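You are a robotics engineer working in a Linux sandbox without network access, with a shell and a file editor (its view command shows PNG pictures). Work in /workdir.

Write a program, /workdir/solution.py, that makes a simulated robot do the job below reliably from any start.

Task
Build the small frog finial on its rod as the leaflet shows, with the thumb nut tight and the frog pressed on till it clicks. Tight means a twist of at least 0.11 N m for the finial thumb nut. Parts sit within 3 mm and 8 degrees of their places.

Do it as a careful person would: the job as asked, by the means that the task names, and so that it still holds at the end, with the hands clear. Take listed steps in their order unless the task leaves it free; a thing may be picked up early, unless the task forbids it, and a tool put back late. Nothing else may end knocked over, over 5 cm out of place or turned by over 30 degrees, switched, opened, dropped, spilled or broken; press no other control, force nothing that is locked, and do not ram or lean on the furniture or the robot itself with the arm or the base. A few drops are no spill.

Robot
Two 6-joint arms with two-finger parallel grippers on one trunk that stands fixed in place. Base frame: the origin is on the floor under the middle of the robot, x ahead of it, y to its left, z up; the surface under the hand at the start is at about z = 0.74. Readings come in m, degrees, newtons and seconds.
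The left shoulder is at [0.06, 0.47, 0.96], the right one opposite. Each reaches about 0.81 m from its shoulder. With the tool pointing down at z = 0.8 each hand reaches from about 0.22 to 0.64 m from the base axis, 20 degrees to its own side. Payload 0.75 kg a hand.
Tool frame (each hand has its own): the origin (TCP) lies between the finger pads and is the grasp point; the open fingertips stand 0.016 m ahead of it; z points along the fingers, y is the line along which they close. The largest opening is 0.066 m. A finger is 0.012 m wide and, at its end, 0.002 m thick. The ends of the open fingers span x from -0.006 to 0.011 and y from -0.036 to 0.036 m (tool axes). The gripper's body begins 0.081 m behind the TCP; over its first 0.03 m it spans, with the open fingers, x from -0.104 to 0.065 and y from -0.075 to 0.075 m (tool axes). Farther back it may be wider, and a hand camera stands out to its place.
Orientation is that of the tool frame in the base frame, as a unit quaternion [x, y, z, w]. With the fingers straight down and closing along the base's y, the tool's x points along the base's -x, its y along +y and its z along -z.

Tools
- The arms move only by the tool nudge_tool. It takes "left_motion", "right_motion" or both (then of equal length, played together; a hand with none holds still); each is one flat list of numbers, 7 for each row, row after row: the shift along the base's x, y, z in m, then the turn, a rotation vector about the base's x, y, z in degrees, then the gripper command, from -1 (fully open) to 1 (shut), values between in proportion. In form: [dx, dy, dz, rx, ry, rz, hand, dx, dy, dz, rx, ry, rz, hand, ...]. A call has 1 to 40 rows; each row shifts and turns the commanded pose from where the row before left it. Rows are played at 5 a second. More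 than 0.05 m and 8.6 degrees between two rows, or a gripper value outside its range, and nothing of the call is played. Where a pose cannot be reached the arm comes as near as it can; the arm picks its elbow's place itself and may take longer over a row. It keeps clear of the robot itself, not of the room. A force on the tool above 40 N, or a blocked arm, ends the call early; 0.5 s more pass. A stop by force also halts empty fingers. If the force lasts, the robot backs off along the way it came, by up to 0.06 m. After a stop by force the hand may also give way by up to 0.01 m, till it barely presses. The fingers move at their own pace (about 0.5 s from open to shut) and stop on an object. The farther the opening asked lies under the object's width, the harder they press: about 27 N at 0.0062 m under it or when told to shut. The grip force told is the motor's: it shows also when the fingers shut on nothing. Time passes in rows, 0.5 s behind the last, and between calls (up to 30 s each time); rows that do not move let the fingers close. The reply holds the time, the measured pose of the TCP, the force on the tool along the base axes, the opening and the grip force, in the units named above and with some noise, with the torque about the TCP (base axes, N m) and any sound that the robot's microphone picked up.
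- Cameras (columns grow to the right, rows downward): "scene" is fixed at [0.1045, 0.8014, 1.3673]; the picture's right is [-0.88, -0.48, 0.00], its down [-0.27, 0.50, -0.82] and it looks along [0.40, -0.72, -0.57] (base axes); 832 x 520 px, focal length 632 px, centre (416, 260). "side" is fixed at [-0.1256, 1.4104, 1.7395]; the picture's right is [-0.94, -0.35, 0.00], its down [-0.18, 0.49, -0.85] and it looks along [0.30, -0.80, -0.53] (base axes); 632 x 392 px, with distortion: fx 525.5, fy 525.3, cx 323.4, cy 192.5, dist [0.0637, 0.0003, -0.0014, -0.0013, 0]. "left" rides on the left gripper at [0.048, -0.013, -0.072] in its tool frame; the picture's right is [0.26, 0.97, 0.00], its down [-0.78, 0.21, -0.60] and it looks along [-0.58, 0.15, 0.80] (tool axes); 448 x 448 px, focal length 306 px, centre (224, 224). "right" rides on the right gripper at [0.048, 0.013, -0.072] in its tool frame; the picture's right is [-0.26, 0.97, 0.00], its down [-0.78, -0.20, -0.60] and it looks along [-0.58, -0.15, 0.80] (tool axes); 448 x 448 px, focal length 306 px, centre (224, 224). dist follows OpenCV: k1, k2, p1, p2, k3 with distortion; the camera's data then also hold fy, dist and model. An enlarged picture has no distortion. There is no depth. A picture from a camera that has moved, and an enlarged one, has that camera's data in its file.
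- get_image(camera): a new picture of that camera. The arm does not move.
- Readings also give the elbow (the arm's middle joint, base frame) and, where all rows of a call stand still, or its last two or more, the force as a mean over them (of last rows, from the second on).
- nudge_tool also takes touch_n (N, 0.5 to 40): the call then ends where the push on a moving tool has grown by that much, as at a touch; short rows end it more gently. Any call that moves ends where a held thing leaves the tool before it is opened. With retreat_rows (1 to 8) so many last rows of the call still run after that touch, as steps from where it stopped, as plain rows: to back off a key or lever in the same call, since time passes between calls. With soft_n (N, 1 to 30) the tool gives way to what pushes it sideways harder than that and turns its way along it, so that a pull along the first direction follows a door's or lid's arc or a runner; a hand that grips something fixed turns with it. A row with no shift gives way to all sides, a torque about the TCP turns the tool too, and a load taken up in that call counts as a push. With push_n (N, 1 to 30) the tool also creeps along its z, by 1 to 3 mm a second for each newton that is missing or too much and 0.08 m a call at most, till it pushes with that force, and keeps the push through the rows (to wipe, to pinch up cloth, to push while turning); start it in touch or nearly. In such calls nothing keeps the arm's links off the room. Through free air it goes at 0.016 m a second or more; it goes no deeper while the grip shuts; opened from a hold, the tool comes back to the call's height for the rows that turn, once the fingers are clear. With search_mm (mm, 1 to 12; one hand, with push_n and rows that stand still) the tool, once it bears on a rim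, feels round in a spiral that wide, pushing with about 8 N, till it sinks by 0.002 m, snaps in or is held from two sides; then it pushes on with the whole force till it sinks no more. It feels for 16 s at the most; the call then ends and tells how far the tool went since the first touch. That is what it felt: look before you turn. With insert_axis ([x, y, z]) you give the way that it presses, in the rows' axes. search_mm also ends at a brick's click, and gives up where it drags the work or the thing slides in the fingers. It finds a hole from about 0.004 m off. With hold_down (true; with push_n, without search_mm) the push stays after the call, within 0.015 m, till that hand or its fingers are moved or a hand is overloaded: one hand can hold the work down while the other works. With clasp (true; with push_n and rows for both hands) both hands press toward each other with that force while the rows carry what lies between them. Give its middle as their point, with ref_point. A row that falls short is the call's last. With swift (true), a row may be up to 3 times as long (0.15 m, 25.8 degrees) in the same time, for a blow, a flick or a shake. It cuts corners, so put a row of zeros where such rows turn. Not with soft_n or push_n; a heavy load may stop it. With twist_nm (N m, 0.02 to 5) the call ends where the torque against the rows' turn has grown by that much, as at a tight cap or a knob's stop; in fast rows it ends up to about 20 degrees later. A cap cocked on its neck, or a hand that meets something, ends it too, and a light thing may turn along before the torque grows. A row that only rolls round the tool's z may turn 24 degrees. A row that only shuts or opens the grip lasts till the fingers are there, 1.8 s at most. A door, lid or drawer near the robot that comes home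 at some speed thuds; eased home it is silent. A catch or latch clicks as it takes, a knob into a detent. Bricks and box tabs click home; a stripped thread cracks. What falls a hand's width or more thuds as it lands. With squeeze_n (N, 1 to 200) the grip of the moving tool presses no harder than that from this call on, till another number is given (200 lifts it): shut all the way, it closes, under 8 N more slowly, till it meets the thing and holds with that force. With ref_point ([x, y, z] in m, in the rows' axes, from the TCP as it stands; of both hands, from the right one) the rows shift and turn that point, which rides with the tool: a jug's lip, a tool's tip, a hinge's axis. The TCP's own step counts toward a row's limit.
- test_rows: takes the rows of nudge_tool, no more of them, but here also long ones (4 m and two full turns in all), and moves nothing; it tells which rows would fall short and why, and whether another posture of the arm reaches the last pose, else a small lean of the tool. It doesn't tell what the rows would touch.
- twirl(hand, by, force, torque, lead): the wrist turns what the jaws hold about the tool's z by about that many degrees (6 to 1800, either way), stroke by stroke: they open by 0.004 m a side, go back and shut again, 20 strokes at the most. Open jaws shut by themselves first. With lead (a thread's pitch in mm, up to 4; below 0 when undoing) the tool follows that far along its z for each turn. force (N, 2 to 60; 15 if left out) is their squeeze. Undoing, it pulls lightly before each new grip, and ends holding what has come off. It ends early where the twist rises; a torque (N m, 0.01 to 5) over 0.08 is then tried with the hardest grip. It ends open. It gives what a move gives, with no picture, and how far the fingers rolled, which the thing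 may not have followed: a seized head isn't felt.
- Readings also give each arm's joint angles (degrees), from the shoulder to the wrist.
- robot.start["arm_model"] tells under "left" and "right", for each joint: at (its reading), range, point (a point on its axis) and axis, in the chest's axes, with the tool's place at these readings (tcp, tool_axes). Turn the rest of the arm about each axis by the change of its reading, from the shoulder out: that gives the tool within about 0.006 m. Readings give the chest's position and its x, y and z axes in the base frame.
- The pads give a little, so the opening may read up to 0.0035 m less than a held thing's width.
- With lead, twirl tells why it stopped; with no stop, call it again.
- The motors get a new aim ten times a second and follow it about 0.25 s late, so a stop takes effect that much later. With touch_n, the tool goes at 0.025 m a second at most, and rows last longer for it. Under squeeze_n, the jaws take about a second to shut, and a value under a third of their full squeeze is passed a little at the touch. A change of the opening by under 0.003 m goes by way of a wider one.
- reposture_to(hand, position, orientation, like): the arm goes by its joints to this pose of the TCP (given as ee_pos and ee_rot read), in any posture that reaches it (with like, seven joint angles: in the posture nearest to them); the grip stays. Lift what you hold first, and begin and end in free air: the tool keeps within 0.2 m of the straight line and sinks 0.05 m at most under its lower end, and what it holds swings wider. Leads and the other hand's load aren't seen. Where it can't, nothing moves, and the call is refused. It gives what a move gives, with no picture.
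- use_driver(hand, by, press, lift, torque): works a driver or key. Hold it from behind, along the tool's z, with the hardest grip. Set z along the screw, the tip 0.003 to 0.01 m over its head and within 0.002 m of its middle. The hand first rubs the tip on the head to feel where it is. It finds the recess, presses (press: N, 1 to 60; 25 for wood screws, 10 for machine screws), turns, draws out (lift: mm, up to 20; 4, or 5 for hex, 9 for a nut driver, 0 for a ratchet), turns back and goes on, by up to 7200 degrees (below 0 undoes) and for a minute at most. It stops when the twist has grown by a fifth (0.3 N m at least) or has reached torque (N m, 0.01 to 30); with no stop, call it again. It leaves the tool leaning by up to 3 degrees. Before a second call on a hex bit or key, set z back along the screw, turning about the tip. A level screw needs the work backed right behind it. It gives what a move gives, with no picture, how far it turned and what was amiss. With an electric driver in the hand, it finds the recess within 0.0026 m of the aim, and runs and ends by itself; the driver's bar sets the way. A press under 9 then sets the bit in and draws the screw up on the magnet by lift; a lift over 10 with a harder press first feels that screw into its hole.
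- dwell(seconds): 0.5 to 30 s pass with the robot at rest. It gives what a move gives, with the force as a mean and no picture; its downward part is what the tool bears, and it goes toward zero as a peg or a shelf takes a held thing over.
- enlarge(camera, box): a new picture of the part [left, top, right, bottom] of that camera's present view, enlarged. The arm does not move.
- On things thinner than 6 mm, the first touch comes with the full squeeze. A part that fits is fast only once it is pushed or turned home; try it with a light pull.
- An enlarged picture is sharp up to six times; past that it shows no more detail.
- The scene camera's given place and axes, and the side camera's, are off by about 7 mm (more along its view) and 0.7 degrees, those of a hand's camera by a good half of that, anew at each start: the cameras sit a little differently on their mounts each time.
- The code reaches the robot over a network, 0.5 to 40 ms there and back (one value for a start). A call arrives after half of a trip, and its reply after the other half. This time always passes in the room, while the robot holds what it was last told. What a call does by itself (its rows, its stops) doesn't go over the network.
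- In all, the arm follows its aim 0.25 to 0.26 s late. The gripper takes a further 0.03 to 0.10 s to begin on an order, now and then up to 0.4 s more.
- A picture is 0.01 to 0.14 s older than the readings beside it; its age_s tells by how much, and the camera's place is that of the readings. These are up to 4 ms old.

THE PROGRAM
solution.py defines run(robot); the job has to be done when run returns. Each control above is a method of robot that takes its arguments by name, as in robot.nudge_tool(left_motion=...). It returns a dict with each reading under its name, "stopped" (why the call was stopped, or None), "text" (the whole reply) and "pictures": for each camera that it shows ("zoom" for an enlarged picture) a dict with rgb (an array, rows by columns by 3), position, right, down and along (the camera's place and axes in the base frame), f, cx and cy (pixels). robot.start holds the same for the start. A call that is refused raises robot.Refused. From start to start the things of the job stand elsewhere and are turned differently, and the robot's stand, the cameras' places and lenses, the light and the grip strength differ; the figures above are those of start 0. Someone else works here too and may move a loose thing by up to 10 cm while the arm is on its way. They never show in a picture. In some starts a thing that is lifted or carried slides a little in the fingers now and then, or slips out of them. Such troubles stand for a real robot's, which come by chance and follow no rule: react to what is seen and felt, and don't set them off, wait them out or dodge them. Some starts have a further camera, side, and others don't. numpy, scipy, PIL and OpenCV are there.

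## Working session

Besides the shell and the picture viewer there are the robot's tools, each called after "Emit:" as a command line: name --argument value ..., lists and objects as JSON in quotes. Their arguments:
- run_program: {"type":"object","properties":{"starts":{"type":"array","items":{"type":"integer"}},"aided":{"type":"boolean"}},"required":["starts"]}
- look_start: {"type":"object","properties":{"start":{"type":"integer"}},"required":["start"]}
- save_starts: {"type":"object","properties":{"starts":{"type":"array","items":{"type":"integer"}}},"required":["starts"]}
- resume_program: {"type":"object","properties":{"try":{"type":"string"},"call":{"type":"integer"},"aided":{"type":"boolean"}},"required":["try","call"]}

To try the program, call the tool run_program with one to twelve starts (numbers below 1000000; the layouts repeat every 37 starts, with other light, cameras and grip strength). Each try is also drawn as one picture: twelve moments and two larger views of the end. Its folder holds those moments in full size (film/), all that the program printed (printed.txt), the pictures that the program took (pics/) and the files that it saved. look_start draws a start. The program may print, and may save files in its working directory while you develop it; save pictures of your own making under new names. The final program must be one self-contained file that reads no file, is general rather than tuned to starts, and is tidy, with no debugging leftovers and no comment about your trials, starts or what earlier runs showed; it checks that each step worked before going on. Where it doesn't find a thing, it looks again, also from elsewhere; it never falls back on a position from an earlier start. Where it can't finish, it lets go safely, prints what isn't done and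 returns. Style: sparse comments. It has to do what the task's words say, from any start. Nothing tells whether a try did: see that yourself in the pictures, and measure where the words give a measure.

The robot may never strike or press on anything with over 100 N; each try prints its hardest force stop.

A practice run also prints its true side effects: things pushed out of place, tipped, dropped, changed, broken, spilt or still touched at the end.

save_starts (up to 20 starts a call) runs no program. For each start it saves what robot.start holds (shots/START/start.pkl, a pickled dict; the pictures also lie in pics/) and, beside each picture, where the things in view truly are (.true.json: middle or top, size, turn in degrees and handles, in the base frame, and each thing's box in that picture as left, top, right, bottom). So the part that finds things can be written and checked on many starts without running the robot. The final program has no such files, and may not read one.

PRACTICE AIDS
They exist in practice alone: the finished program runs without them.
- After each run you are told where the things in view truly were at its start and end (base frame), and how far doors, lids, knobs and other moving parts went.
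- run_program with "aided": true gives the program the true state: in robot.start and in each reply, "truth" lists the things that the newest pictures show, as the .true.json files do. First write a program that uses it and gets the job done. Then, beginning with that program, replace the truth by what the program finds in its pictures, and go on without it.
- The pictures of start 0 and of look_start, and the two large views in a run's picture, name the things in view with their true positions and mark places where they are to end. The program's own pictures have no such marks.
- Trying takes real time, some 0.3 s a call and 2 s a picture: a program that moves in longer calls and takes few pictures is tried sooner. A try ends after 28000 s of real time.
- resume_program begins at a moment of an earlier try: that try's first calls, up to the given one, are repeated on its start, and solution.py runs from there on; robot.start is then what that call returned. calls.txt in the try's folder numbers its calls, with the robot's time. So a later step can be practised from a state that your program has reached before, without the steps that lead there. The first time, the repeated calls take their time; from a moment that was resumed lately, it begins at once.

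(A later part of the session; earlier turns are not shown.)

```bash
cd /workdir && sed -n 380,711p src/j_job.py
```

```text
        rod_costs = self.rod_costs(part)
        for _ in range(4):
            cost, arm, tilt, heading = self.plan(part, self.places[part], rod_costs)
            if cost > rod_costs[0][0] + 1.5:
                after, how, place = self.plan_relay(part, rod_costs)
                if after < cost - 1.5:
                    self.pick(part, *how)
                    self.put_down(place)
                    continue
            if cost == np.inf:
                raise Barred(f"no spot is free for the {part.name}")
            self.pick(part, arm, grip_on(part, self.places[part], heading, tilt))
            self.in_hand(arm.look())
            return tilt
        raise Trouble(f"no good grip was found on the {part.name}")

    def clear_beside(self, part):
        """Move the nearest loose part well away from this one."""
        spot = self.places[part][:3, 3]
        near = [(norm(T[:3, 3] - spot), other) for other, T in self.loose().items() if other is not part and not fallen(T)]
        other = cheapest(near + [(0.16, None)])[1]
        if other is not None:
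            _, how, place = self.plan_relay(other, self.rod_costs(other), [np.r_[spot[:2], 0.14, ROD_TOP]])
            if place is not None:
                self.pick(other, *how)
                self.put_down(place)

    def sight_load(self, view):
        """The held part's pose in this view; it may have slid, or swung about the line between the pads."""
        arm, part, held = self.load
        fits = []
        for swing in (0, -0.12, 0.12, -0.24, 0.24):
            T = view.T @ inv(arm.eye) @ pose(PAD_POINT, about(1, swing)) @ pose(-PAD_POINT) @ held
            T, share = fit_shape(part, T, [view], [0.003] * 3 + [0.03] * 3, [0.005] * 3)
            fits.append((0.1 * bool(swing) - share, share, T))
            if share > 0.75:
                break
        _, share, T = cheapest(fits)
        if share < (0.3 if part is FROG else 0.45) or view.gap < 0.01:
            raise Trouble(f"the {part.name} is not seen in the hand as it was gripped")
        return T

    def in_hand(self, view):
        """Update the held part's pose in the tool."""
        arm, part, _ = self.load
        T = self.sight_load(view)
        view.covers.append(shadow(part, T, view))
        self.load = arm, part, arm.eye @ inv(view.T) @ T

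    def held_at(self):
        return self.load[0].tool() @ self.load[2]

    def over_rod(self, axes, z):
        """The tool's pose near those axes that has the held part upright on the rod's axis at height z."""
        held = self.load[2]
        axes = turn(np.cross(axes @ held[:3, 2], UP)) @ axes
        return pose(self.on_rod(z)[:3, 3] - axes @ held[:3, 3], axes)

    def check_rod(self, view):
        """Whatever shows of the finial past the held part has to be where it was."""
        shows = False
        for part in self.built[::-1] + [FOOT]:
            T = self.on_rod(SEAT.get(part, BOARD_Z))
            T, share = fit_shape(part, T, [view], [0.001, 0.001, 0, 0, 0, 0], [0.003, 0.003, 0])
            if share > 0.42 and norm(self.off_rod(T[:3, 3])) < 0.0022:
                return
            shows |= share > 0
            view.covers.append(shadow(part, T, view))
        if shows:
            raise Trouble("the foot is not seen where it was")

    def hover(self, axes):
        """Centre the held part just over the rod's tip."""
        arm = self.load[0]
        for _ in range(4):
            arm.glide(self.over_rod(axes, ROD_TOP + 0.006), 0.03)
            arm.settle(self.over_rod(axes, ROD_TOP + 0.005), self.load[2][:3, 3], along=0.003, tries=4)
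            self.in_hand(arm.look())
            if norm((self.held_at() - self.on_rod(ROD_TOP))[:2, 3]) < 0.001:
                break

    def entered(self):
        """Whether the held part has sunk over the rod's tip, first by the hand's height and then by sight."""
        if self.held_at()[2, 3] > ROD_TOP - 0.0045:
            return False
        mouth = self.sight_load(self.load[0].look())[:3, 3]
        return mouth[2] < ROD_TOP - 0.003 and norm(self.off_rod(mouth)) < 0.0035

    def thread(self, tilt):
        """Bring the held part onto the rod's tip; returns the tool's axes there."""
        arm, part, _ = self.load
        axes = tool_axes(self.threading(part, arm, tilt)[1], tilt)
        self.travel(arm, self.over_rod(axes, ROD_TOP + 0.022))
        for _ in range(4):
            view = arm.look()
            self.in_hand(view)
            self.check_rod(view)
            self.hover(axes)
            for depth in (0.007, 0.013):
                arm.glide(self.over_rod(axes, ROD_TOP - depth), 0.02, 0)
                if self.entered():
                    return axes
            arm.glide(self.over_rod(axes, ROD_TOP + 0.02), 0.04)
        raise Trouble(f"the {part.name} does not go onto the rod")

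    def slide_down(self, axes, tilt):
        arm, part, _ = self.load
        end = SEAT[NUT] + 0.007 if part is NUT else self.lowest(part, tilt) + 0.001
        for z in [z for z in ROD_TOP - np.array([0.022, 0.04, 0.065]) if z > end + 0.004] + [end]:
            arm.glide(self.over_rod(axes, z), 0.03, 0)

    def press(self, axes):
        """Aim the held frog ever deeper, which the soft joints turn into a growing push, until it has clicked."""
        for depth in np.arange(0.015, 0.06, 0.004):
            self.load[0].glide(self.over_rod(axes, ROD_TOP - depth), 0.02, 0)
            if self.rig.clicks:
                return self.load[0].glide(self.over_rod(axes, SEAT[FROG] - 0.002), 0.03, 0)
        raise Trouble("the frog does not click")

    def put_on(self, part):
        for _ in range(5):
            if part in self.places and fallen(self.places[part]):
                self.turn_up(part, *self.plan_righting(part))
        if part not in self.places or fallen(self.places[part]):
            raise Trouble(f"the {part.name} does not stand upright")
        tilt = self.fetch(part)
        self.rig.clicks = 0
        axes = self.thread(tilt)
        if part is FROG:
            self.press(axes)
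        else:
            self.slide_down(axes, tilt)
        self.let_go(max(ROD_TOP, SEAT[part] + part.height) + 0.015)

    def seen_on_rod(self, part):
        """The part's pose on the rod, or None where neither hand sees it there."""
        for arm in self.free_arms():
            view = self.see_foot(arm)
            T = self.on_rod(SEAT[part] + 0.006 * (part is NUT), yaw_of(self.left_at))
            T, share = fit_shape(part, T, [view], [0.0005, 0.0005, 0.008, 0, 0, 0.1 * (part is FROG)], [0, 0, 0.008])
            if share > (0.45 if part.colour == FOOT.colour else 0.52):
                return T
        return None

    def rise_on_rod(self, part):
        T = self.seen_on_rod(part)
        if T is None:
            raise Trouble(f"the {part.name} is not seen on the rod")
        return T[2, 3] - SEAT[part]

    def take_off_nut(self):
        _, arm, tilt = self.rod_costs(NUT)[0]
        self.built.remove(NUT)
        self.places[NUT] = self.on_rod(SEAT[NUT])
        heading = self.threading(NUT, arm, tilt)[1]
        self.turn_up(NUT, arm, grip_on(NUT, raised(self.places[NUT], 0.001), heading, tilt), tilt)

    def rise_on_thread(self):
        """The nut's ends look alike, but upside down it drops past the thread; then it is taken off to be turned."""
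        rise = self.rise_on_rod(NUT)
        self.nut_threaded |= rise > 0.003
        if not self.nut_threaded:
            self.take_off_nut()
            self.axes[NUT] = -UP
            raise Trouble("the thumb nut is upside down")
        return rise

    def nut_grip(self, arm, tilt, rise, roll=0.0, swing=0.0, point=NUT_POINT):
        middle = self.on_rod(SEAT[NUT] + rise + 0.0056 + 0.0035 * np.sin(tilt))[:3, 3]
        axes = tool_axes(arm.heading(middle) + swing, tilt, roll)
        return pose(middle - axes @ point, axes)

    def see_nut(self, arm, rise):
        arm.play([], 2)
        T = self.on_rod(SEAT[NUT] + rise)
        T, share = fit_shape(NUT, T, [arm.look()], [0.001, 0.001, 0.0005, 0, 0, 0], [0.004, 0.004, 0.001])
        if share < 0.35:
            raise Trouble("the thumb nut is not seen between the fingers")
        self.places[FOOT][:2, 3] = T[:2, 3]
        return T[2, 3] - SEAT[NUT]

    def run_down(self, arm, tilt, rise):
        """Spin the nut nearly home by rolling the wrist, in strokes as short as the hand's tilt demands."""
        sweep = np.arcsin(0.174 / max(np.sin(tilt), 0.2))
        self.travel(arm, raised(self.nut_grip(arm, tilt, rise, -sweep), 0.035))
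        arm.set_gap(0.036)
        arm.glide(raised(self.nut_grip(arm, tilt, rise, -sweep), 0.01), 0.04)
        for stroke in range(int(35 / sweep)):
            if stroke % int(1.2 / sweep) == 0:
                rise = self.see_nut(arm, rise)
            if rise - 2 * sweep * LEAD < 0.0006:
                return
            arm.settle(self.nut_grip(arm, tilt, rise, -sweep), NUT_POINT, across=0.001, along=0.0016, tries=5)
            arm.set_gap(0, squeeze_n=12)
            arm.roll(2 * sweep, 0.35)
            twist = arm.twist()
            arm.set_gap(0.036)
            arm.roll(-2 * sweep, 0.4)
            rise -= 2 * sweep * LEAD
            if twist > 0.11 and rise < 0.002:
                return
        raise Trouble("the thumb nut does not run down its thread")

    def tighten(self, arm, tilt):
        """Turn on about the rod, in small steps with the full grip, until the twist is well over the one asked."""
        point, twists = NUT_POINT + [0.003, 0, 0], [0.0] * 6
        for _ in range(30):
            arm.glide(self.nut_grip(arm, tilt, 0.0005, 0, 0.27, point), 0.03)
            self.see_nut(arm, 0.0005)
            arm.settle(self.nut_grip(arm, tilt, 0, 0, 0.27, point), point, across=0.0008, along=0.0013)
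            arm.set_gap(0, squeeze_n=200)
            gripped = apply(arm.tool(), point)
            for _ in range(6):
                arm.swing(-0.09, point)
                twists.append(arm.twist() / np.cos(tilt))
                if np.mean(twists[-2:]) > TIGHT or np.mean(twists[-6:]) > 0.75 * TIGHT:
                    return arm.set_gap(0.036)
                if norm((apply(arm.tool(), point) - gripped)[:2]) > 0.003:
                    break
            arm.set_gap(0.036)
        raise Trouble("the thumb nut does not get tight")

    def screw(self, rise):
        _, arm, tilt = cheapest((3 * tilt + strain(arm, self.nut_grip(arm, tilt, rise)), arm, tilt)
                                for arm, tilt in itertools.product(self.arms, TILTS))
        self.run_down(arm, tilt, rise)
        self.tighten(arm, tilt)
        arm.glide(raised(arm.tool(), 0.045), 0.06)
        arm.aim_gap(OPEN)

    def seat(self, part):
        self.built = ORDER[:ORDER.index(part) + 1]
        if part is NUT:
            self.screw(self.rise_on_thread())
        rise = self.rise_on_rod(part)
        if rise > 0.0025:
            raise Trouble(f"the {part.name} stands {rise * 1000:.0f} mm above its seat")

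    def withdraw(self, arm):
        """Lift the hand clear of everything; it keeps only a load that it still has."""
        arm.play([], 3)
        if self.holds(arm) and arm.value("finger_gap") < 0.01:
            self.load = None
        if not self.holds(arm):
            arm.set_gap(arm.value("finger_gap") + 0.012)
        if arm.tool()[2, 3] < 0.98:
            arm.glide(overhead(arm, arm.tool(), arm.tool()[2, 3] + 0.05), 0.05)
            self.park(arm)
        if not self.holds(arm):
            arm.aim_gap(OPEN)

    def recover(self, part, stations):
        """Get clear, look the board over anew, set down what is still held, and find the part again."""
        for arm in self.arms:
            self.withdraw(arm)
        self.built = ORDER[:ORDER.index(part)]
        self.places.pop(part, None)
        views = [view for arm in self.free_arms() for view in self.survey(arm, stations)]
        self.take_stock(views, self.to_do[1:] if self.load else self.to_do)
        if self.load:
            arm = self.load[0]
            self.put_down(self.picked_from)
            self.withdraw(arm)
            views = [self.look_at(arm, self.picked_from[:3, 3], 0.26)]
        on_rod = None if part in self.places else self.seen_on_rod(part)
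        if on_rod is None:
            self.seek(part, views)
            self.see_foot(self.free_arms()[0])
        elif part is FROG and not self.rig.clicks:
            self.places[part] = on_rod

    def mount(self, part):
        self.failed_grips, barred = [], False
        for attempt in range(9):
            try:
                if attempt:
                    self.recover(part, STATIONS[(attempt - 1) % 2])
                if part in self.places:
                    if barred:
                        self.clear_beside(part)
                    self.put_on(part)
                return self.seat(part)
            except Trouble as trouble:
                barred = isinstance(trouble, Barred)
                print(f"Attempt {attempt + 1} with the {part.name}: {trouble}.")
        raise Trouble(f"the {part.name} could not be fitted")

    def set_out(self):
        views = []
        for arm in self.arms:
            arm.locate(arm.view(self.rig.robot.start["pictures"][arm.name]))
        for arm in self.arms:
            self.get_bearings(arm, views)
        for attempt in range(3):
            if attempt:
                views = [view for arm in self.arms for view in self.survey(arm, STATIONS[attempt % 2])]
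            self.take_stock(views, ORDER)
            for part in ORDER:
                if FOOT in self.places and part not in self.places:
                    self.seek(part, views)
            if all(part in self.places for part in [FOOT] + ORDER):
                break
        if FOOT not in self.places:
            raise Trouble("the foot is not found")
        self.see_foot(min(self.arms, key=lambda arm: norm(arm.shoulder() - self.on_rod(0)[:3, 3])))

    def build(self):
        self.set_out()
        while self.to_do:
            self.mount(self.to_do[0])
            self.to_do.pop(0)

    def leave(self):
        for arm in self.arms:
            self.withdraw(arm)
        if self.load:
            self.put_down(self.picked_from)
        for arm in self.arms:
            self.park(arm)


def run(robot):
    job = Job(robot)
    for stage in (job.build, job.leave):
        try:
            stage()
        except Trouble as trouble:
            print(f"Gave up: {trouble}.")
    if job.to_do:
        print("Not done: " + ", ".join(part.name for part in job.to_do) + ".")
    else:
        print("The finial is built, with the thumb nut tight and the frog clicked on.")
```

```bash
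cd /workdir && sed -i 's/return mouth\[2\] < ROD_TOP - 0.003 and norm(self.off_rod(mouth)) < 0.0035/return mouth[2] < ROD_TOP - 0.003 and norm(self.off_rod(mouth)) < 0.004/' src/j_job.py && dev/b.sh && python3 -m pyflakes solution.py; grep -n "open(\|save\|pickle\|truth\|dbg\|imwrite\|print(" solution.py; wc -l solution.py; grep -n "#" solution.py; cp solution.py tmp/sol_052.py; rm -rf tmp/src_052; cp -r src tmp/src_052; sed -n 1,30p solution.py
```

```text
1688:                print(f"Attempt {attempt + 1} with the {part.name}: {trouble}.")
1731:            print(f"Gave up: {trouble}.")
1733:        print("Not done: " + ", ".join(part.name for part in job.to_do) + ".")
1735:        print("The finial is built, with the thumb nut tight and the frog clicked on.")
1735 solution.py
732:PLATFORM_EDGE = np.array([0.1, 0.0, -0.135])  # from the shoulder
865:    if part.colour == "cream":  # brighter or warmer than the ground around it
870:    if part.colour in ("brass", "orange"):  # the table's wood has nearly their hue
1031:TIGHT = 0.22  # twice the twist asked, since the reading holds the joints' friction too
1037:# Places to look from with the left hand (x, y, heading, tilt); the right hand's are their mirror images.
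import itertools

import cv2
import numpy as np
from numpy.linalg import inv, norm
from scipy.optimize import least_squares, minimize
from scipy.spatial.transform import Rotation

UP = np.array([0.0, 0.0, 1.0])
TABLE_Z, BOARD_Z = 0.74, 0.749
BOARD_HALF = np.array([0.175, 0.35])
CELL = 0.05
GRID_PHASE = np.array([0.0, 0.025])
GLARE = np.log(250 + 8)


def turn(vector):
    return cv2.Rodrigues(np.asarray(vector, float))[0]


def turn_of(matrix):
    return Rotation.from_matrix(matrix).as_rotvec()


def unit(v):
    return v / (norm(v, axis=-1, keepdims=True) + 1e-12)


def pose(position, rotation=np.eye(3)):
    T = np.eye(4)
python3.13: No module named pyflakes
```

Emit:
run_program --starts '[27,28,29,30,31,32,33,34,35,36]'

```text
start 27: the program ran to its end; ended at 808 s after 545 calls; force stops 0; side effects: none; picture: runs/052_start27/film.png
truly, at the start (base frame, m): weighted finial foot middle [0.478, 0.057, 0.841], turned -16.0 degrees; plinth disc middle [0.482, -0.156, 0.755], turned 139.0 degrees; waisted spool middle [0.389, 0.199, 0.764], turned 159.0 degrees; bead ring middle [0.536, 0.368, 0.754], turned -164.0 degrees; flared cup middle [0.624, 0.203, 0.757], turned -77.0 degrees; finial ball middle [0.313, 0.347, 0.774], turned 0.0 degrees; neck collar middle [0.351, -0.031, 0.756], turned 98.0 degrees; lily pad middle [0.607, 0.011, 0.753], turned -10.0 degrees; finial thumb nut middle [0.457, 0.339, 0.754], turned -145.0 degrees; little frog middle [0.485, -0.265, 0.768], turned -26.0 degrees; finial project board middle [0.47, 0.065, 0.744], turned -90.0 degrees
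truly, at the end (base frame, m): weighted finial foot middle [0.473, 0.054, 0.841], turned -22.0 degrees; plinth disc middle [0.473, 0.054, 0.775], turned 169.0 degrees; waisted spool middle [0.473, 0.054, 0.796], turned 146.0 degrees; bead ring middle [0.473, 0.054, 0.816], turned 156.0 degrees; flared cup middle [0.473, 0.054, 0.829], turned -106.0 degrees; finial ball middle [0.473, 0.054, 0.862], turned 29.0 degrees; neck collar middle [0.473, 0.054, 0.894], turned 100.0 degrees; lily pad middle [0.474, 0.054, 0.916], turned 15.0 degrees; finial thumb nut middle [0.473, 0.054, 0.906], turned 127.0 degrees; little frog middle [0.474, 0.053, 0.941], turned 45.0 degrees
The finial is built, with the thumb nut tight and the frog clicked on.

start 28: the program ran to its end; ended at 750 s after 544 calls; force stops 0; side effects: none; picture: runs/052_start28/film.png
truly, at the start (base frame, m): weighted finial foot middle [0.52, -0.104, 0.841], turned -90.0 degrees; plinth disc middle [0.577, -0.388, 0.755], turned 68.0 degrees; waisted spool middle [0.375, -0.111, 0.764], turned 96.0 degrees; bead ring middle [0.299, 0.021, 0.754], turned -95.0 degrees; flared cup middle [0.534, -0.267, 0.757], turned -166.0 degrees; finial ball middle [0.391, 0.059, 0.774], turned -107.0 degrees; neck collar middle [0.552, -0.199, 0.756], turned 53.0 degrees; lily pad middle [0.385, 0.153, 0.753], turned -98.0 degrees; finial thumb nut middle [0.297, 0.107, 0.754], turned -70.0 degrees; little frog middle [0.356, -0.241, 0.768], turned 6.0 degrees; finial project board middle [0.47, -0.104, 0.744], turned -90.0 degrees
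truly, at the end (base frame, m): weighted finial foot middle [0.521, -0.105, 0.841], turned -94.0 degrees; plinth disc middle [0.522, -0.105, 0.775], turned 93.0 degrees; waisted spool middle [0.521, -0.106, 0.796], turned 81.0 degrees; bead ring middle [0.521, -0.105, 0.816], turned -127.0 degrees; flared cup middle [0.522, -0.105, 0.829], turned -158.0 degrees; finial ball middle [0.521, -0.105, 0.862], turned -138.0 degrees; neck collar middle [0.522, -0.105, 0.894], turned -39.0 degrees; lily pad middle [0.522, -0.105, 0.916], turned -135.0 degrees; finial thumb nut middle [0.521, -0.105, 0.906], turned -148.0 degrees; little frog middle [0.52, -0.106, 0.941], turned -52.0 degrees
The finial is built, with the thumb nut tight and the frog clicked on.

start 29: the program ran to its end; ended at 1339 s after 879 calls; force stops 0; side effects: none; picture: runs/052_start29/film.png
truly, at the start (base frame, m): weighted finial foot middle [0.565, 0.002, 0.841], turned -174.0 degrees; plinth disc middle [0.387, -0.324, 0.755], turned -126.0 degrees; waisted spool middle [0.548, 0.205, 0.764], turned -51.0 degrees; bead ring middle [0.509, 0.282, 0.754], turned -66.0 degrees; flared cup middle [0.43, 0.099, 0.757], turned 164.0 degrees; finial ball middle [0.425, 0.26, 0.774], turned 122.0 degrees; neck collar middle [0.304, -0.09, 0.756], turned 3.0 degrees; lily pad middle [0.404, -0.071, 0.753], turned 124.0 degrees; finial thumb nut middle [0.349, 0.039, 0.754], turned 31.0 degrees; little frog middle [0.363, -0.244, 0.768], turned -1.0 degrees; finial project board middle [0.459, -0.023, 0.744], turned -91.0 degrees
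truly, at the end (base frame, m): weighted finial foot middle [0.56, -0.005, 0.841], turned 178.0 degrees; plinth disc middle [0.56, -0.004, 0.775], turned 110.0 degrees; waisted spool middle [0.56, -0.005, 0.796], turned 1.0 degrees; bead ring middle [0.56, -0.005, 0.816], turned 9.0 degrees; flared cup middle [0.56, -0.005, 0.829], turned -124.0 degrees; finial ball middle [0.56, -0.005, 0.862], turned -144.0 degrees; neck collar middle [0.561, -0.005, 0.894], turned -16.0 degrees; lily pad middle [0.56, -0.005, 0.916], turned -153.0 degrees; finial thumb nut middle [0.56, -0.005, 0.906], turned 100.0 degrees; little frog middle [0.561, -0.004, 0.941], turned 133.0 degrees
Attempt 1 with the finial ball: the left arm was stopped on its way (stopped in row 8 (left hand): the held thing left the tool; the commanded pose is now the measured one).
The finial is built, with the thumb nut tight and the frog clicked on.

start 30: the program ran to its end; ended at 1182 s after 765 calls; force stops 0; side effects: none; picture: runs/052_start30/film.png
truly, at the start (base frame, m): weighted finial foot middle [0.605, 0.16, 0.841], turned -108.0 degrees; plinth disc middle [0.615, -0.104, 0.755], turned -162.0 degrees; waisted spool middle [0.529, -0.197, 0.764], turned -62.0 degrees; bead ring middle [0.422, 0.054, 0.754], turned 121.0 degrees; flared cup middle [0.43, -0.217, 0.757], turned 41.0 degrees; finial ball middle [0.361, -0.079, 0.774], turned -93.0 degrees; neck collar middle [0.635, -0.291, 0.756], turned -26.0 degrees; lily pad middle [0.439, -0.14, 0.753], turned 5.0 degrees; finial thumb nut middle [0.369, -0.21, 0.754], turned -177.0 degrees; little frog middle [0.569, -0.344, 0.768], turned -148.0 degrees; finial project board middle [0.514, -0.042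, 0.744], turned -91.0 degrees
truly, at the end (base frame, m): weighted finial foot middle [0.6, 0.155, 0.841], turned -117.0 degrees; plinth disc middle [0.599, 0.155, 0.775], turned -113.0 degrees; waisted spool middle [0.599, 0.155, 0.796], turned -31.0 degrees; bead ring middle [0.6, 0.155, 0.816], turned 163.0 degrees; flared cup middle [0.6, 0.154, 0.829], turned 77.0 degrees; finial ball middle [0.6, 0.155, 0.862], turned -75.0 degrees; neck collar middle [0.6, 0.155, 0.894], turned 26.0 degrees; lily pad middle [0.6, 0.155, 0.916], turned 45.0 degrees; finial thumb nut middle [0.6, 0.155, 0.906], turned 177.0 degrees; little frog middle [0.601, 0.154, 0.941], turned 60.0 degrees
Attempt 1 with the bead ring: the bead ring is not seen where it was.
The finial is built, with the thumb nut tight and the frog clicked on.

start 31: the program ran to its end; ended at 847 s after 523 calls; force stops 0; side effects: none; picture: runs/052_start31/film.png
truly, at the start (base frame, m): weighted finial foot middle [0.443, 0.049, 0.841], turned -15.0 degrees; plinth disc middle [0.34, -0.263, 0.755], turned 171.0 degrees; waisted spool middle [0.344, 0.313, 0.764], turned -139.0 degrees; bead ring middle [0.314, 0.074, 0.754], turned -164.0 degrees; flared cup middle [0.56, 0.065, 0.757], turned 79.0 degrees; finial ball middle [0.474, 0.263, 0.774], turned -18.0 degrees; neck collar middle [0.477, -0.084, 0.756], turned -9.0 degrees; lily pad middle [0.303, -0.053, 0.753], turned -16.0 degrees; finial thumb nut middle [0.566, -0.086, 0.754], turned 21.0 degrees; little frog middle [0.414, -0.176, 0.768], turned -166.0 degrees; finial project board middle [0.42, 0.015, 0.744], turned -90.0 degrees; finial leaflet middle [0.718, -0.005, 0.873], turned -90.0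 degrees
truly, at the end (base frame, m): weighted finial foot middle [0.44, 0.049, 0.841], turned -20.0 degrees; plinth disc middle [0.44, 0.049, 0.775], turned -91.0 degrees; waisted spool middle [0.44, 0.05, 0.796], turned -179.0 degrees; bead ring middle [0.439, 0.049, 0.816], turned -161.0 degrees; flared cup middle [0.44, 0.049, 0.829], turned 93.0 degrees; finial ball middle [0.44, 0.049, 0.862], turned -48.0 degrees; neck collar middle [0.44, 0.049, 0.894], turned 41.0 degrees; lily pad middle [0.44, 0.05, 0.916], turned 1.0 degrees; finial thumb nut middle [0.44, 0.049, 0.906], turned -11.0 degrees; little frog middle [0.439, 0.048, 0.941], turned -37.0 degrees
Attempt 1 with the plinth disc: the plinth disc is not seen where it was.
The finial is built, with the thumb nut tight and the frog clicked on.

start 32: the program ran to its end; ended at 886 s after 581 calls; force stops 0; side effects: none; picture: runs/052_start32/film.png
truly, at the start (base frame, m): weighted finial foot middle [0.434, -0.103, 0.841], turned -5.0 degrees; plinth disc middle [0.306, -0.14, 0.755], turned 162.0 degrees; waisted spool middle [0.551, 0.129, 0.764], turned 160.0 degrees; bead ring middle [0.377, 0.123, 0.754], turned -95.0 degrees; flared cup middle [0.556, -0.325, 0.757], turned -101.0 degrees; finial ball middle [0.401, 0.255, 0.774], turned 38.0 degrees; neck collar middle [0.3, -0.208, 0.756], turned -89.0 degrees; lily pad middle [0.308, 0.206, 0.753], turned 170.0 degrees; finial thumb nut middle [0.453, 0.039, 0.754], turned -82.0 degrees; little frog middle [0.416, -0.361, 0.768], turned -32.0 degrees; finial project board middle [0.42, -0.085, 0.744], turned -90.0 degrees
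truly, at the end (base frame, m): weighted finial foot middle [0.435, -0.103, 0.841], turned -5.0 degrees; plinth disc middle [0.435, -0.103, 0.775], turned 152.0 degrees; waisted spool middle [0.435, -0.104, 0.796], turned 115.0 degrees; bead ring middle [0.434, -0.103, 0.816], turned -134.0 degrees; flared cup middle [0.434, -0.103, 0.829], turned -98.0 degrees; finial ball middle [0.434, -0.103, 0.862], turned -17.0 degrees; neck collar middle [0.434, -0.103, 0.894], turned -111.0 degrees; lily pad middle [0.434, -0.104, 0.916], turned 132.0 degrees; finial thumb nut middle [0.435, -0.103, 0.906], turned -140.0 degrees; little frog middle [0.434, -0.104, 0.941], turned -46.0 degrees
The finial is built, with the thumb nut tight and the frog clicked on.

start 33: the program ran to its end; ended at 1682 s after 986 calls; force stops 0; side effects: none; picture: runs/052_start33/film.png
truly, at the start (base frame, m): weighted finial foot middle [0.506, 0.011, 0.841], turned -23.0 degrees; plinth disc middle [0.477, -0.123, 0.755], turned -30.0 degrees; waisted spool middle [0.515, 0.133, 0.764], turned -135.0 degrees; bead ring middle [0.369, -0.043, 0.754], turned 124.0 degrees; flared cup middle [0.34, 0.086, 0.757], turned 78.0 degrees; finial ball middle [0.296, 0.216, 0.774], turned 90.0 degrees; neck collar middle [0.457, -0.29, 0.756], turned -153.0 degrees; lily pad middle [0.365, 0.361, 0.753], turned 78.0 degrees; finial thumb nut middle [0.522, 0.212, 0.754], turned -92.0 degrees; little frog middle [0.381, -0.286, 0.768], turned 161.0 degrees; finial project board middle [0.465, 0.032, 0.744], turned -89.0 degrees
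truly, at the end (base frame, m): weighted finial foot middle [0.505, 0.009, 0.841], turned -26.0 degrees; plinth disc middle [0.505, 0.01, 0.775], turned 44.0 degrees; waisted spool middle [0.504, 0.009, 0.796], turned -148.0 degrees; bead ring middle [0.504, 0.009, 0.816], turned 132.0 degrees; flared cup middle [0.504, 0.009, 0.829], turned 56.0 degrees; finial ball middle [0.504, 0.009, 0.862], turned -140.0 degrees; neck collar middle [0.504, 0.009, 0.894], turned 89.0 degrees; lily pad middle [0.505, 0.009, 0.916], turned -173.0 degrees; finial thumb nut middle [0.505, 0.009, 0.906], turned -162.0 degrees; little frog middle [0.504, 0.008, 0.941], turned -41.0 degrees
Attempt 1 with the plinth disc: the plinth disc is not seen where it was.
Attempt 1 with the thumb nut: the left arm was stopped on its way (stopped in row 8 (left hand): the held thing left the tool; the commanded pose is now the measured one).
Attempt 2 with the thumb nut: the thumb nut is upside down.
Attempt 3 with the thumb nut: the thumb nut is not in the hand.
The finial is built, with the thumb nut tight and the frog clicked on.

start 34: the program ran to its end; ended at 801 s after 553 calls; force stops 0; side effects: none; picture: runs/052_start34/film.png
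truly, at the start (base frame, m): weighted finial foot middle [0.396, -0.02, 0.841], turned 27.0 degrees; plinth disc middle [0.558, -0.087, 0.755], turned -21.0 degrees; waisted spool middle [0.486, 0.308, 0.764], turned 161.0 degrees; bead ring middle [0.403, 0.182, 0.754], turned -137.0 degrees; flared cup middle [0.557, -0.236, 0.757], turned 149.0 degrees; finial ball middle [0.59, 0.165, 0.774], turned -49.0 degrees; neck collar middle [0.296, -0.301, 0.756], turned -24.0 degrees; lily pad middle [0.373, 0.275, 0.753], turned 70.0 degrees; finial thumb nut middle [0.444, 0.241, 0.754], turned 139.0 degrees; little frog middle [0.574, 0.025, 0.768], turned -169.0 degrees; finial project board middle [0.462, -0.023, 0.744], turned -92.0 degrees
truly, at the end (base frame, m): weighted finial foot middle [0.396, -0.02, 0.841], turned 26.0 degrees; plinth disc middle [0.396, -0.02, 0.775], turned -7.0 degrees; waisted spool middle [0.395, -0.02, 0.796], turned 124.0 degrees; bead ring middle [0.396, -0.021, 0.816], turned -156.0 degrees; flared cup middle [0.395, -0.021, 0.829], turned 173.0 degrees; finial ball middle [0.395, -0.02, 0.862], turned -79.0 degrees; neck collar middle [0.395, -0.02, 0.894], turned -73.0 degrees; lily pad middle [0.396, -0.02, 0.916], turned 91.0 degrees; finial thumb nut middle [0.396, -0.02, 0.906], turned 75.0 degrees; little frog middle [0.397, -0.02, 0.941], turned 144.0 degrees
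The finial is built, with the thumb nut tight and the frog clicked on.

start 35: the program ran to its end; ended at 784 s after 520 calls; force stops 0; side effects: none; picture: runs/052_start35/film.png
truly, at the start (base frame, m): weighted finial foot middle [0.55, 0.17, 0.841], turned -108.0 degrees; plinth disc middle [0.498, -0.043, 0.755], turned -141.0 degrees; waisted spool middle [0.381, 0.136, 0.764], turned -43.0 degrees; bead ring middle [0.43, 0.42, 0.754], turned 114.0 degrees; flared cup middle [0.534, -0.179, 0.757], turned -105.0 degrees; finial ball middle [0.544, 0.396, 0.774], turned -132.0 degrees; neck collar middle [0.412, 0.042, 0.756], turned -90.0 degrees; lily pad middle [0.471, 0.307, 0.753], turned -89.0 degrees; finial thumb nut middle [0.363, 0.008, 0.754], turned -177.0 degrees; little frog middle [0.646, -0.12, 0.768], turned 156.0 degrees; finial project board middle [0.52, 0.115, 0.744], turned -90.0 degrees
truly, at the end (base frame, m): weighted finial foot middle [0.551, 0.17, 0.841], turned -109.0 degrees; plinth disc middle [0.551, 0.17, 0.775], turned -125.0 degrees; waisted spool middle [0.551, 0.17, 0.796], turned -31.0 degrees; bead ring middle [0.551, 0.169, 0.816], turned 81.0 degrees; flared cup middle [0.551, 0.169, 0.829], turned -60.0 degrees; finial ball middle [0.551, 0.169, 0.862], turned -157.0 degrees; neck collar middle [0.551, 0.17, 0.894], turned -118.0 degrees; lily pad middle [0.551, 0.17, 0.916], turned -100.0 degrees; finial thumb nut middle [0.551, 0.17, 0.906], turned 167.0 degrees; little frog middle [0.55, 0.17, 0.941], turned -121.0 degrees
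The finial is built, with the thumb nut tight and the frog clicked on.

start 36: the program ran to its end; ended at 1226 s after 715 calls; force stops 0; side effects: none; picture: runs/052_start36/film.png
truly, at the start (base frame, m): weighted finial foot middle [0.475, -0.085, 0.841], turned 117.0 degrees; plinth disc middle [0.485, 0.066, 0.755], turned 132.0 degrees; waisted spool middle [0.475, 0.222, 0.764], turned -126.0 degrees; bead ring middle [0.55, 0.177, 0.754], turned 153.0 degrees; flared cup middle [0.52, -0.272, 0.757], turned -124.0 degrees; finial ball middle [0.47, 0.305, 0.774], turned 101.0 degrees; neck collar middle [0.575, 0.109, 0.756], turned -161.0 degrees; lily pad middle [0.314, 0.021, 0.753], turned -27.0 degrees; finial thumb nut middle [0.319, -0.11, 0.754], turned 104.0 degrees; little frog middle [0.296, -0.295, 0.768], turned -146.0 degrees; finial project board middle [0.42, 0.015, 0.744], turned -90.0 degrees; finial leaflet middle [0.727, 0.06, 0.873], turned -86.0 degrees
truly, at the end (base frame, m): weighted finial foot middle [0.475, -0.087, 0.841], turned 114.0 degrees; plinth disc middle [0.475, -0.087, 0.775], turned 108.0 degrees; waisted spool middle [0.475, -0.087, 0.796], turned -146.0 degrees; bead ring middle [0.474, -0.087, 0.816], turned 61.0 degrees; flared cup middle [0.475, -0.087, 0.829], turned -108.0 degrees; finial ball middle [0.474, -0.087, 0.862], turned 60.0 degrees; neck collar middle [0.474, -0.087, 0.894], turned 130.0 degrees; lily pad middle [0.475, -0.088, 0.916], turned -46.0 degrees; finial thumb nut middle [0.475, -0.087, 0.906], turned 69.0 degrees; little frog middle [0.476, -0.086, 0.941], turned 133.0 degrees
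Attempt 1 with the finial ball: the right arm was stopped on its way (stopped in row 9 (right hand): the held thing left the tool; the commanded pose is now the measured one).
Attempt 1 with the frog: the frog is not in the hand.
The finial is built, with the thumb nut tight and the frog clicked on.
```

```bash
cd /workdir && cat tmp/fin.py && python3 tmp/fin.py runs/052_start{27,28,29,30,31,32,33,34,35,36}; ls runs/052_start33; head -5 runs/052_start33/calls.txt | cut -c1-300; for s in 27 28 29 30 31 32 33 34 35 36; do echo $s $(grep -ci click runs/052_start$s/calls.txt) $(grep -ci "thud\|crack" runs/052_start$s/calls.txt); done
```

```text
import sys,pickle,cv2,numpy as np
ims=[]
for r in sys.argv[1:]:
    import glob
    f=sorted(glob.glob(r+'/pics/*.png'))[-1]
    im=cv2.imread(f); im=cv2.resize(im,(400,400)); cv2.putText(im,r.split('_')[-1],(5,20),0,0.7,(0,0,255),2); ims.append(im)
while len(ims)%4: ims.append(np.zeros_like(ims[0]))
cv2.imwrite('tmp/a.png',np.vstack([np.hstack(ims[i:i+4]) for i in range(0,len(ims),4)]))
calls.txt
film
film.png
pics
printed.txt
solution.py
1 4.3 s nudge_tool
2 5.9 s nudge_tool
3 5.9 s get_image
4 9.1 s nudge_tool
5 9.1 s get_image
27 0 0
28 0 0
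29 0 0
30 0 0
31 0 0
32 0 0
33 0 0
34 0 0
35 0 0
36 0 0
```

View /workdir/tmp/a.png

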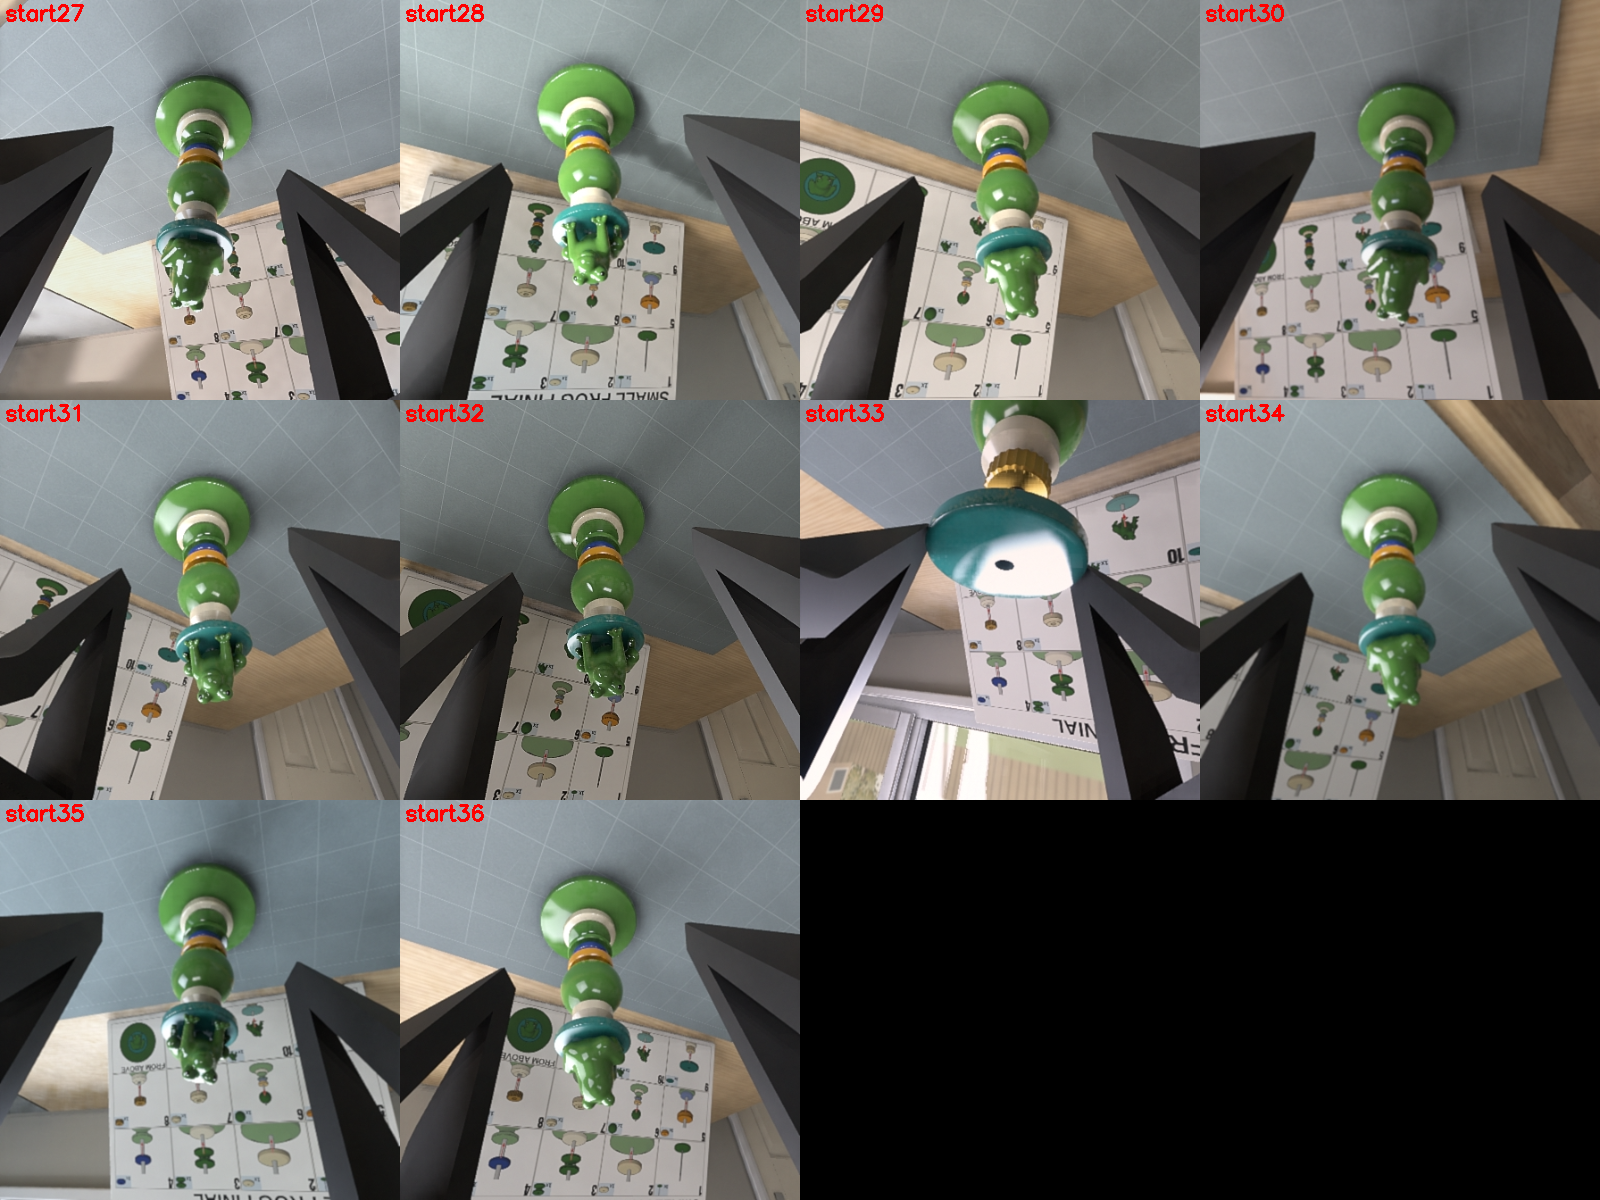

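View /workdir/runs/052_start33/film.png

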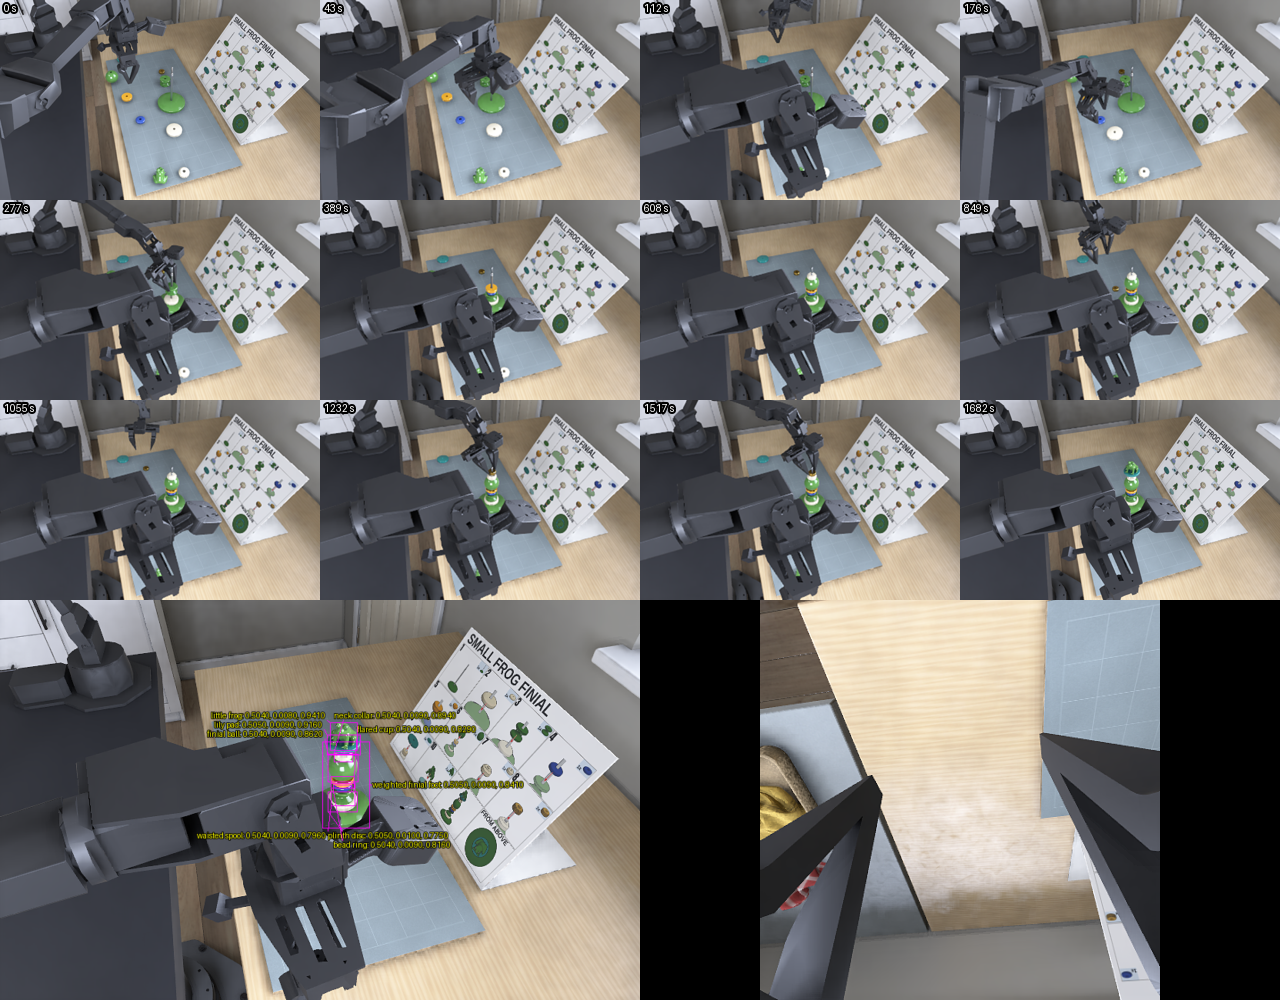

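```bash
cd /workdir && cmp solution.py runs/052_start33/solution.py && echo same; ls runs/052_start33/pics/*.png | wc -l; ls runs/052_start33/film
```

```text
same
204
00_0s.png
01_43s.png
02_112s.png
03_176s.png
04_277s.png
05_389s.png
06_608s.png
07_849s.png
08_1055s.png
09_1232s.png
10_1517s.png
11_1682s.png
```

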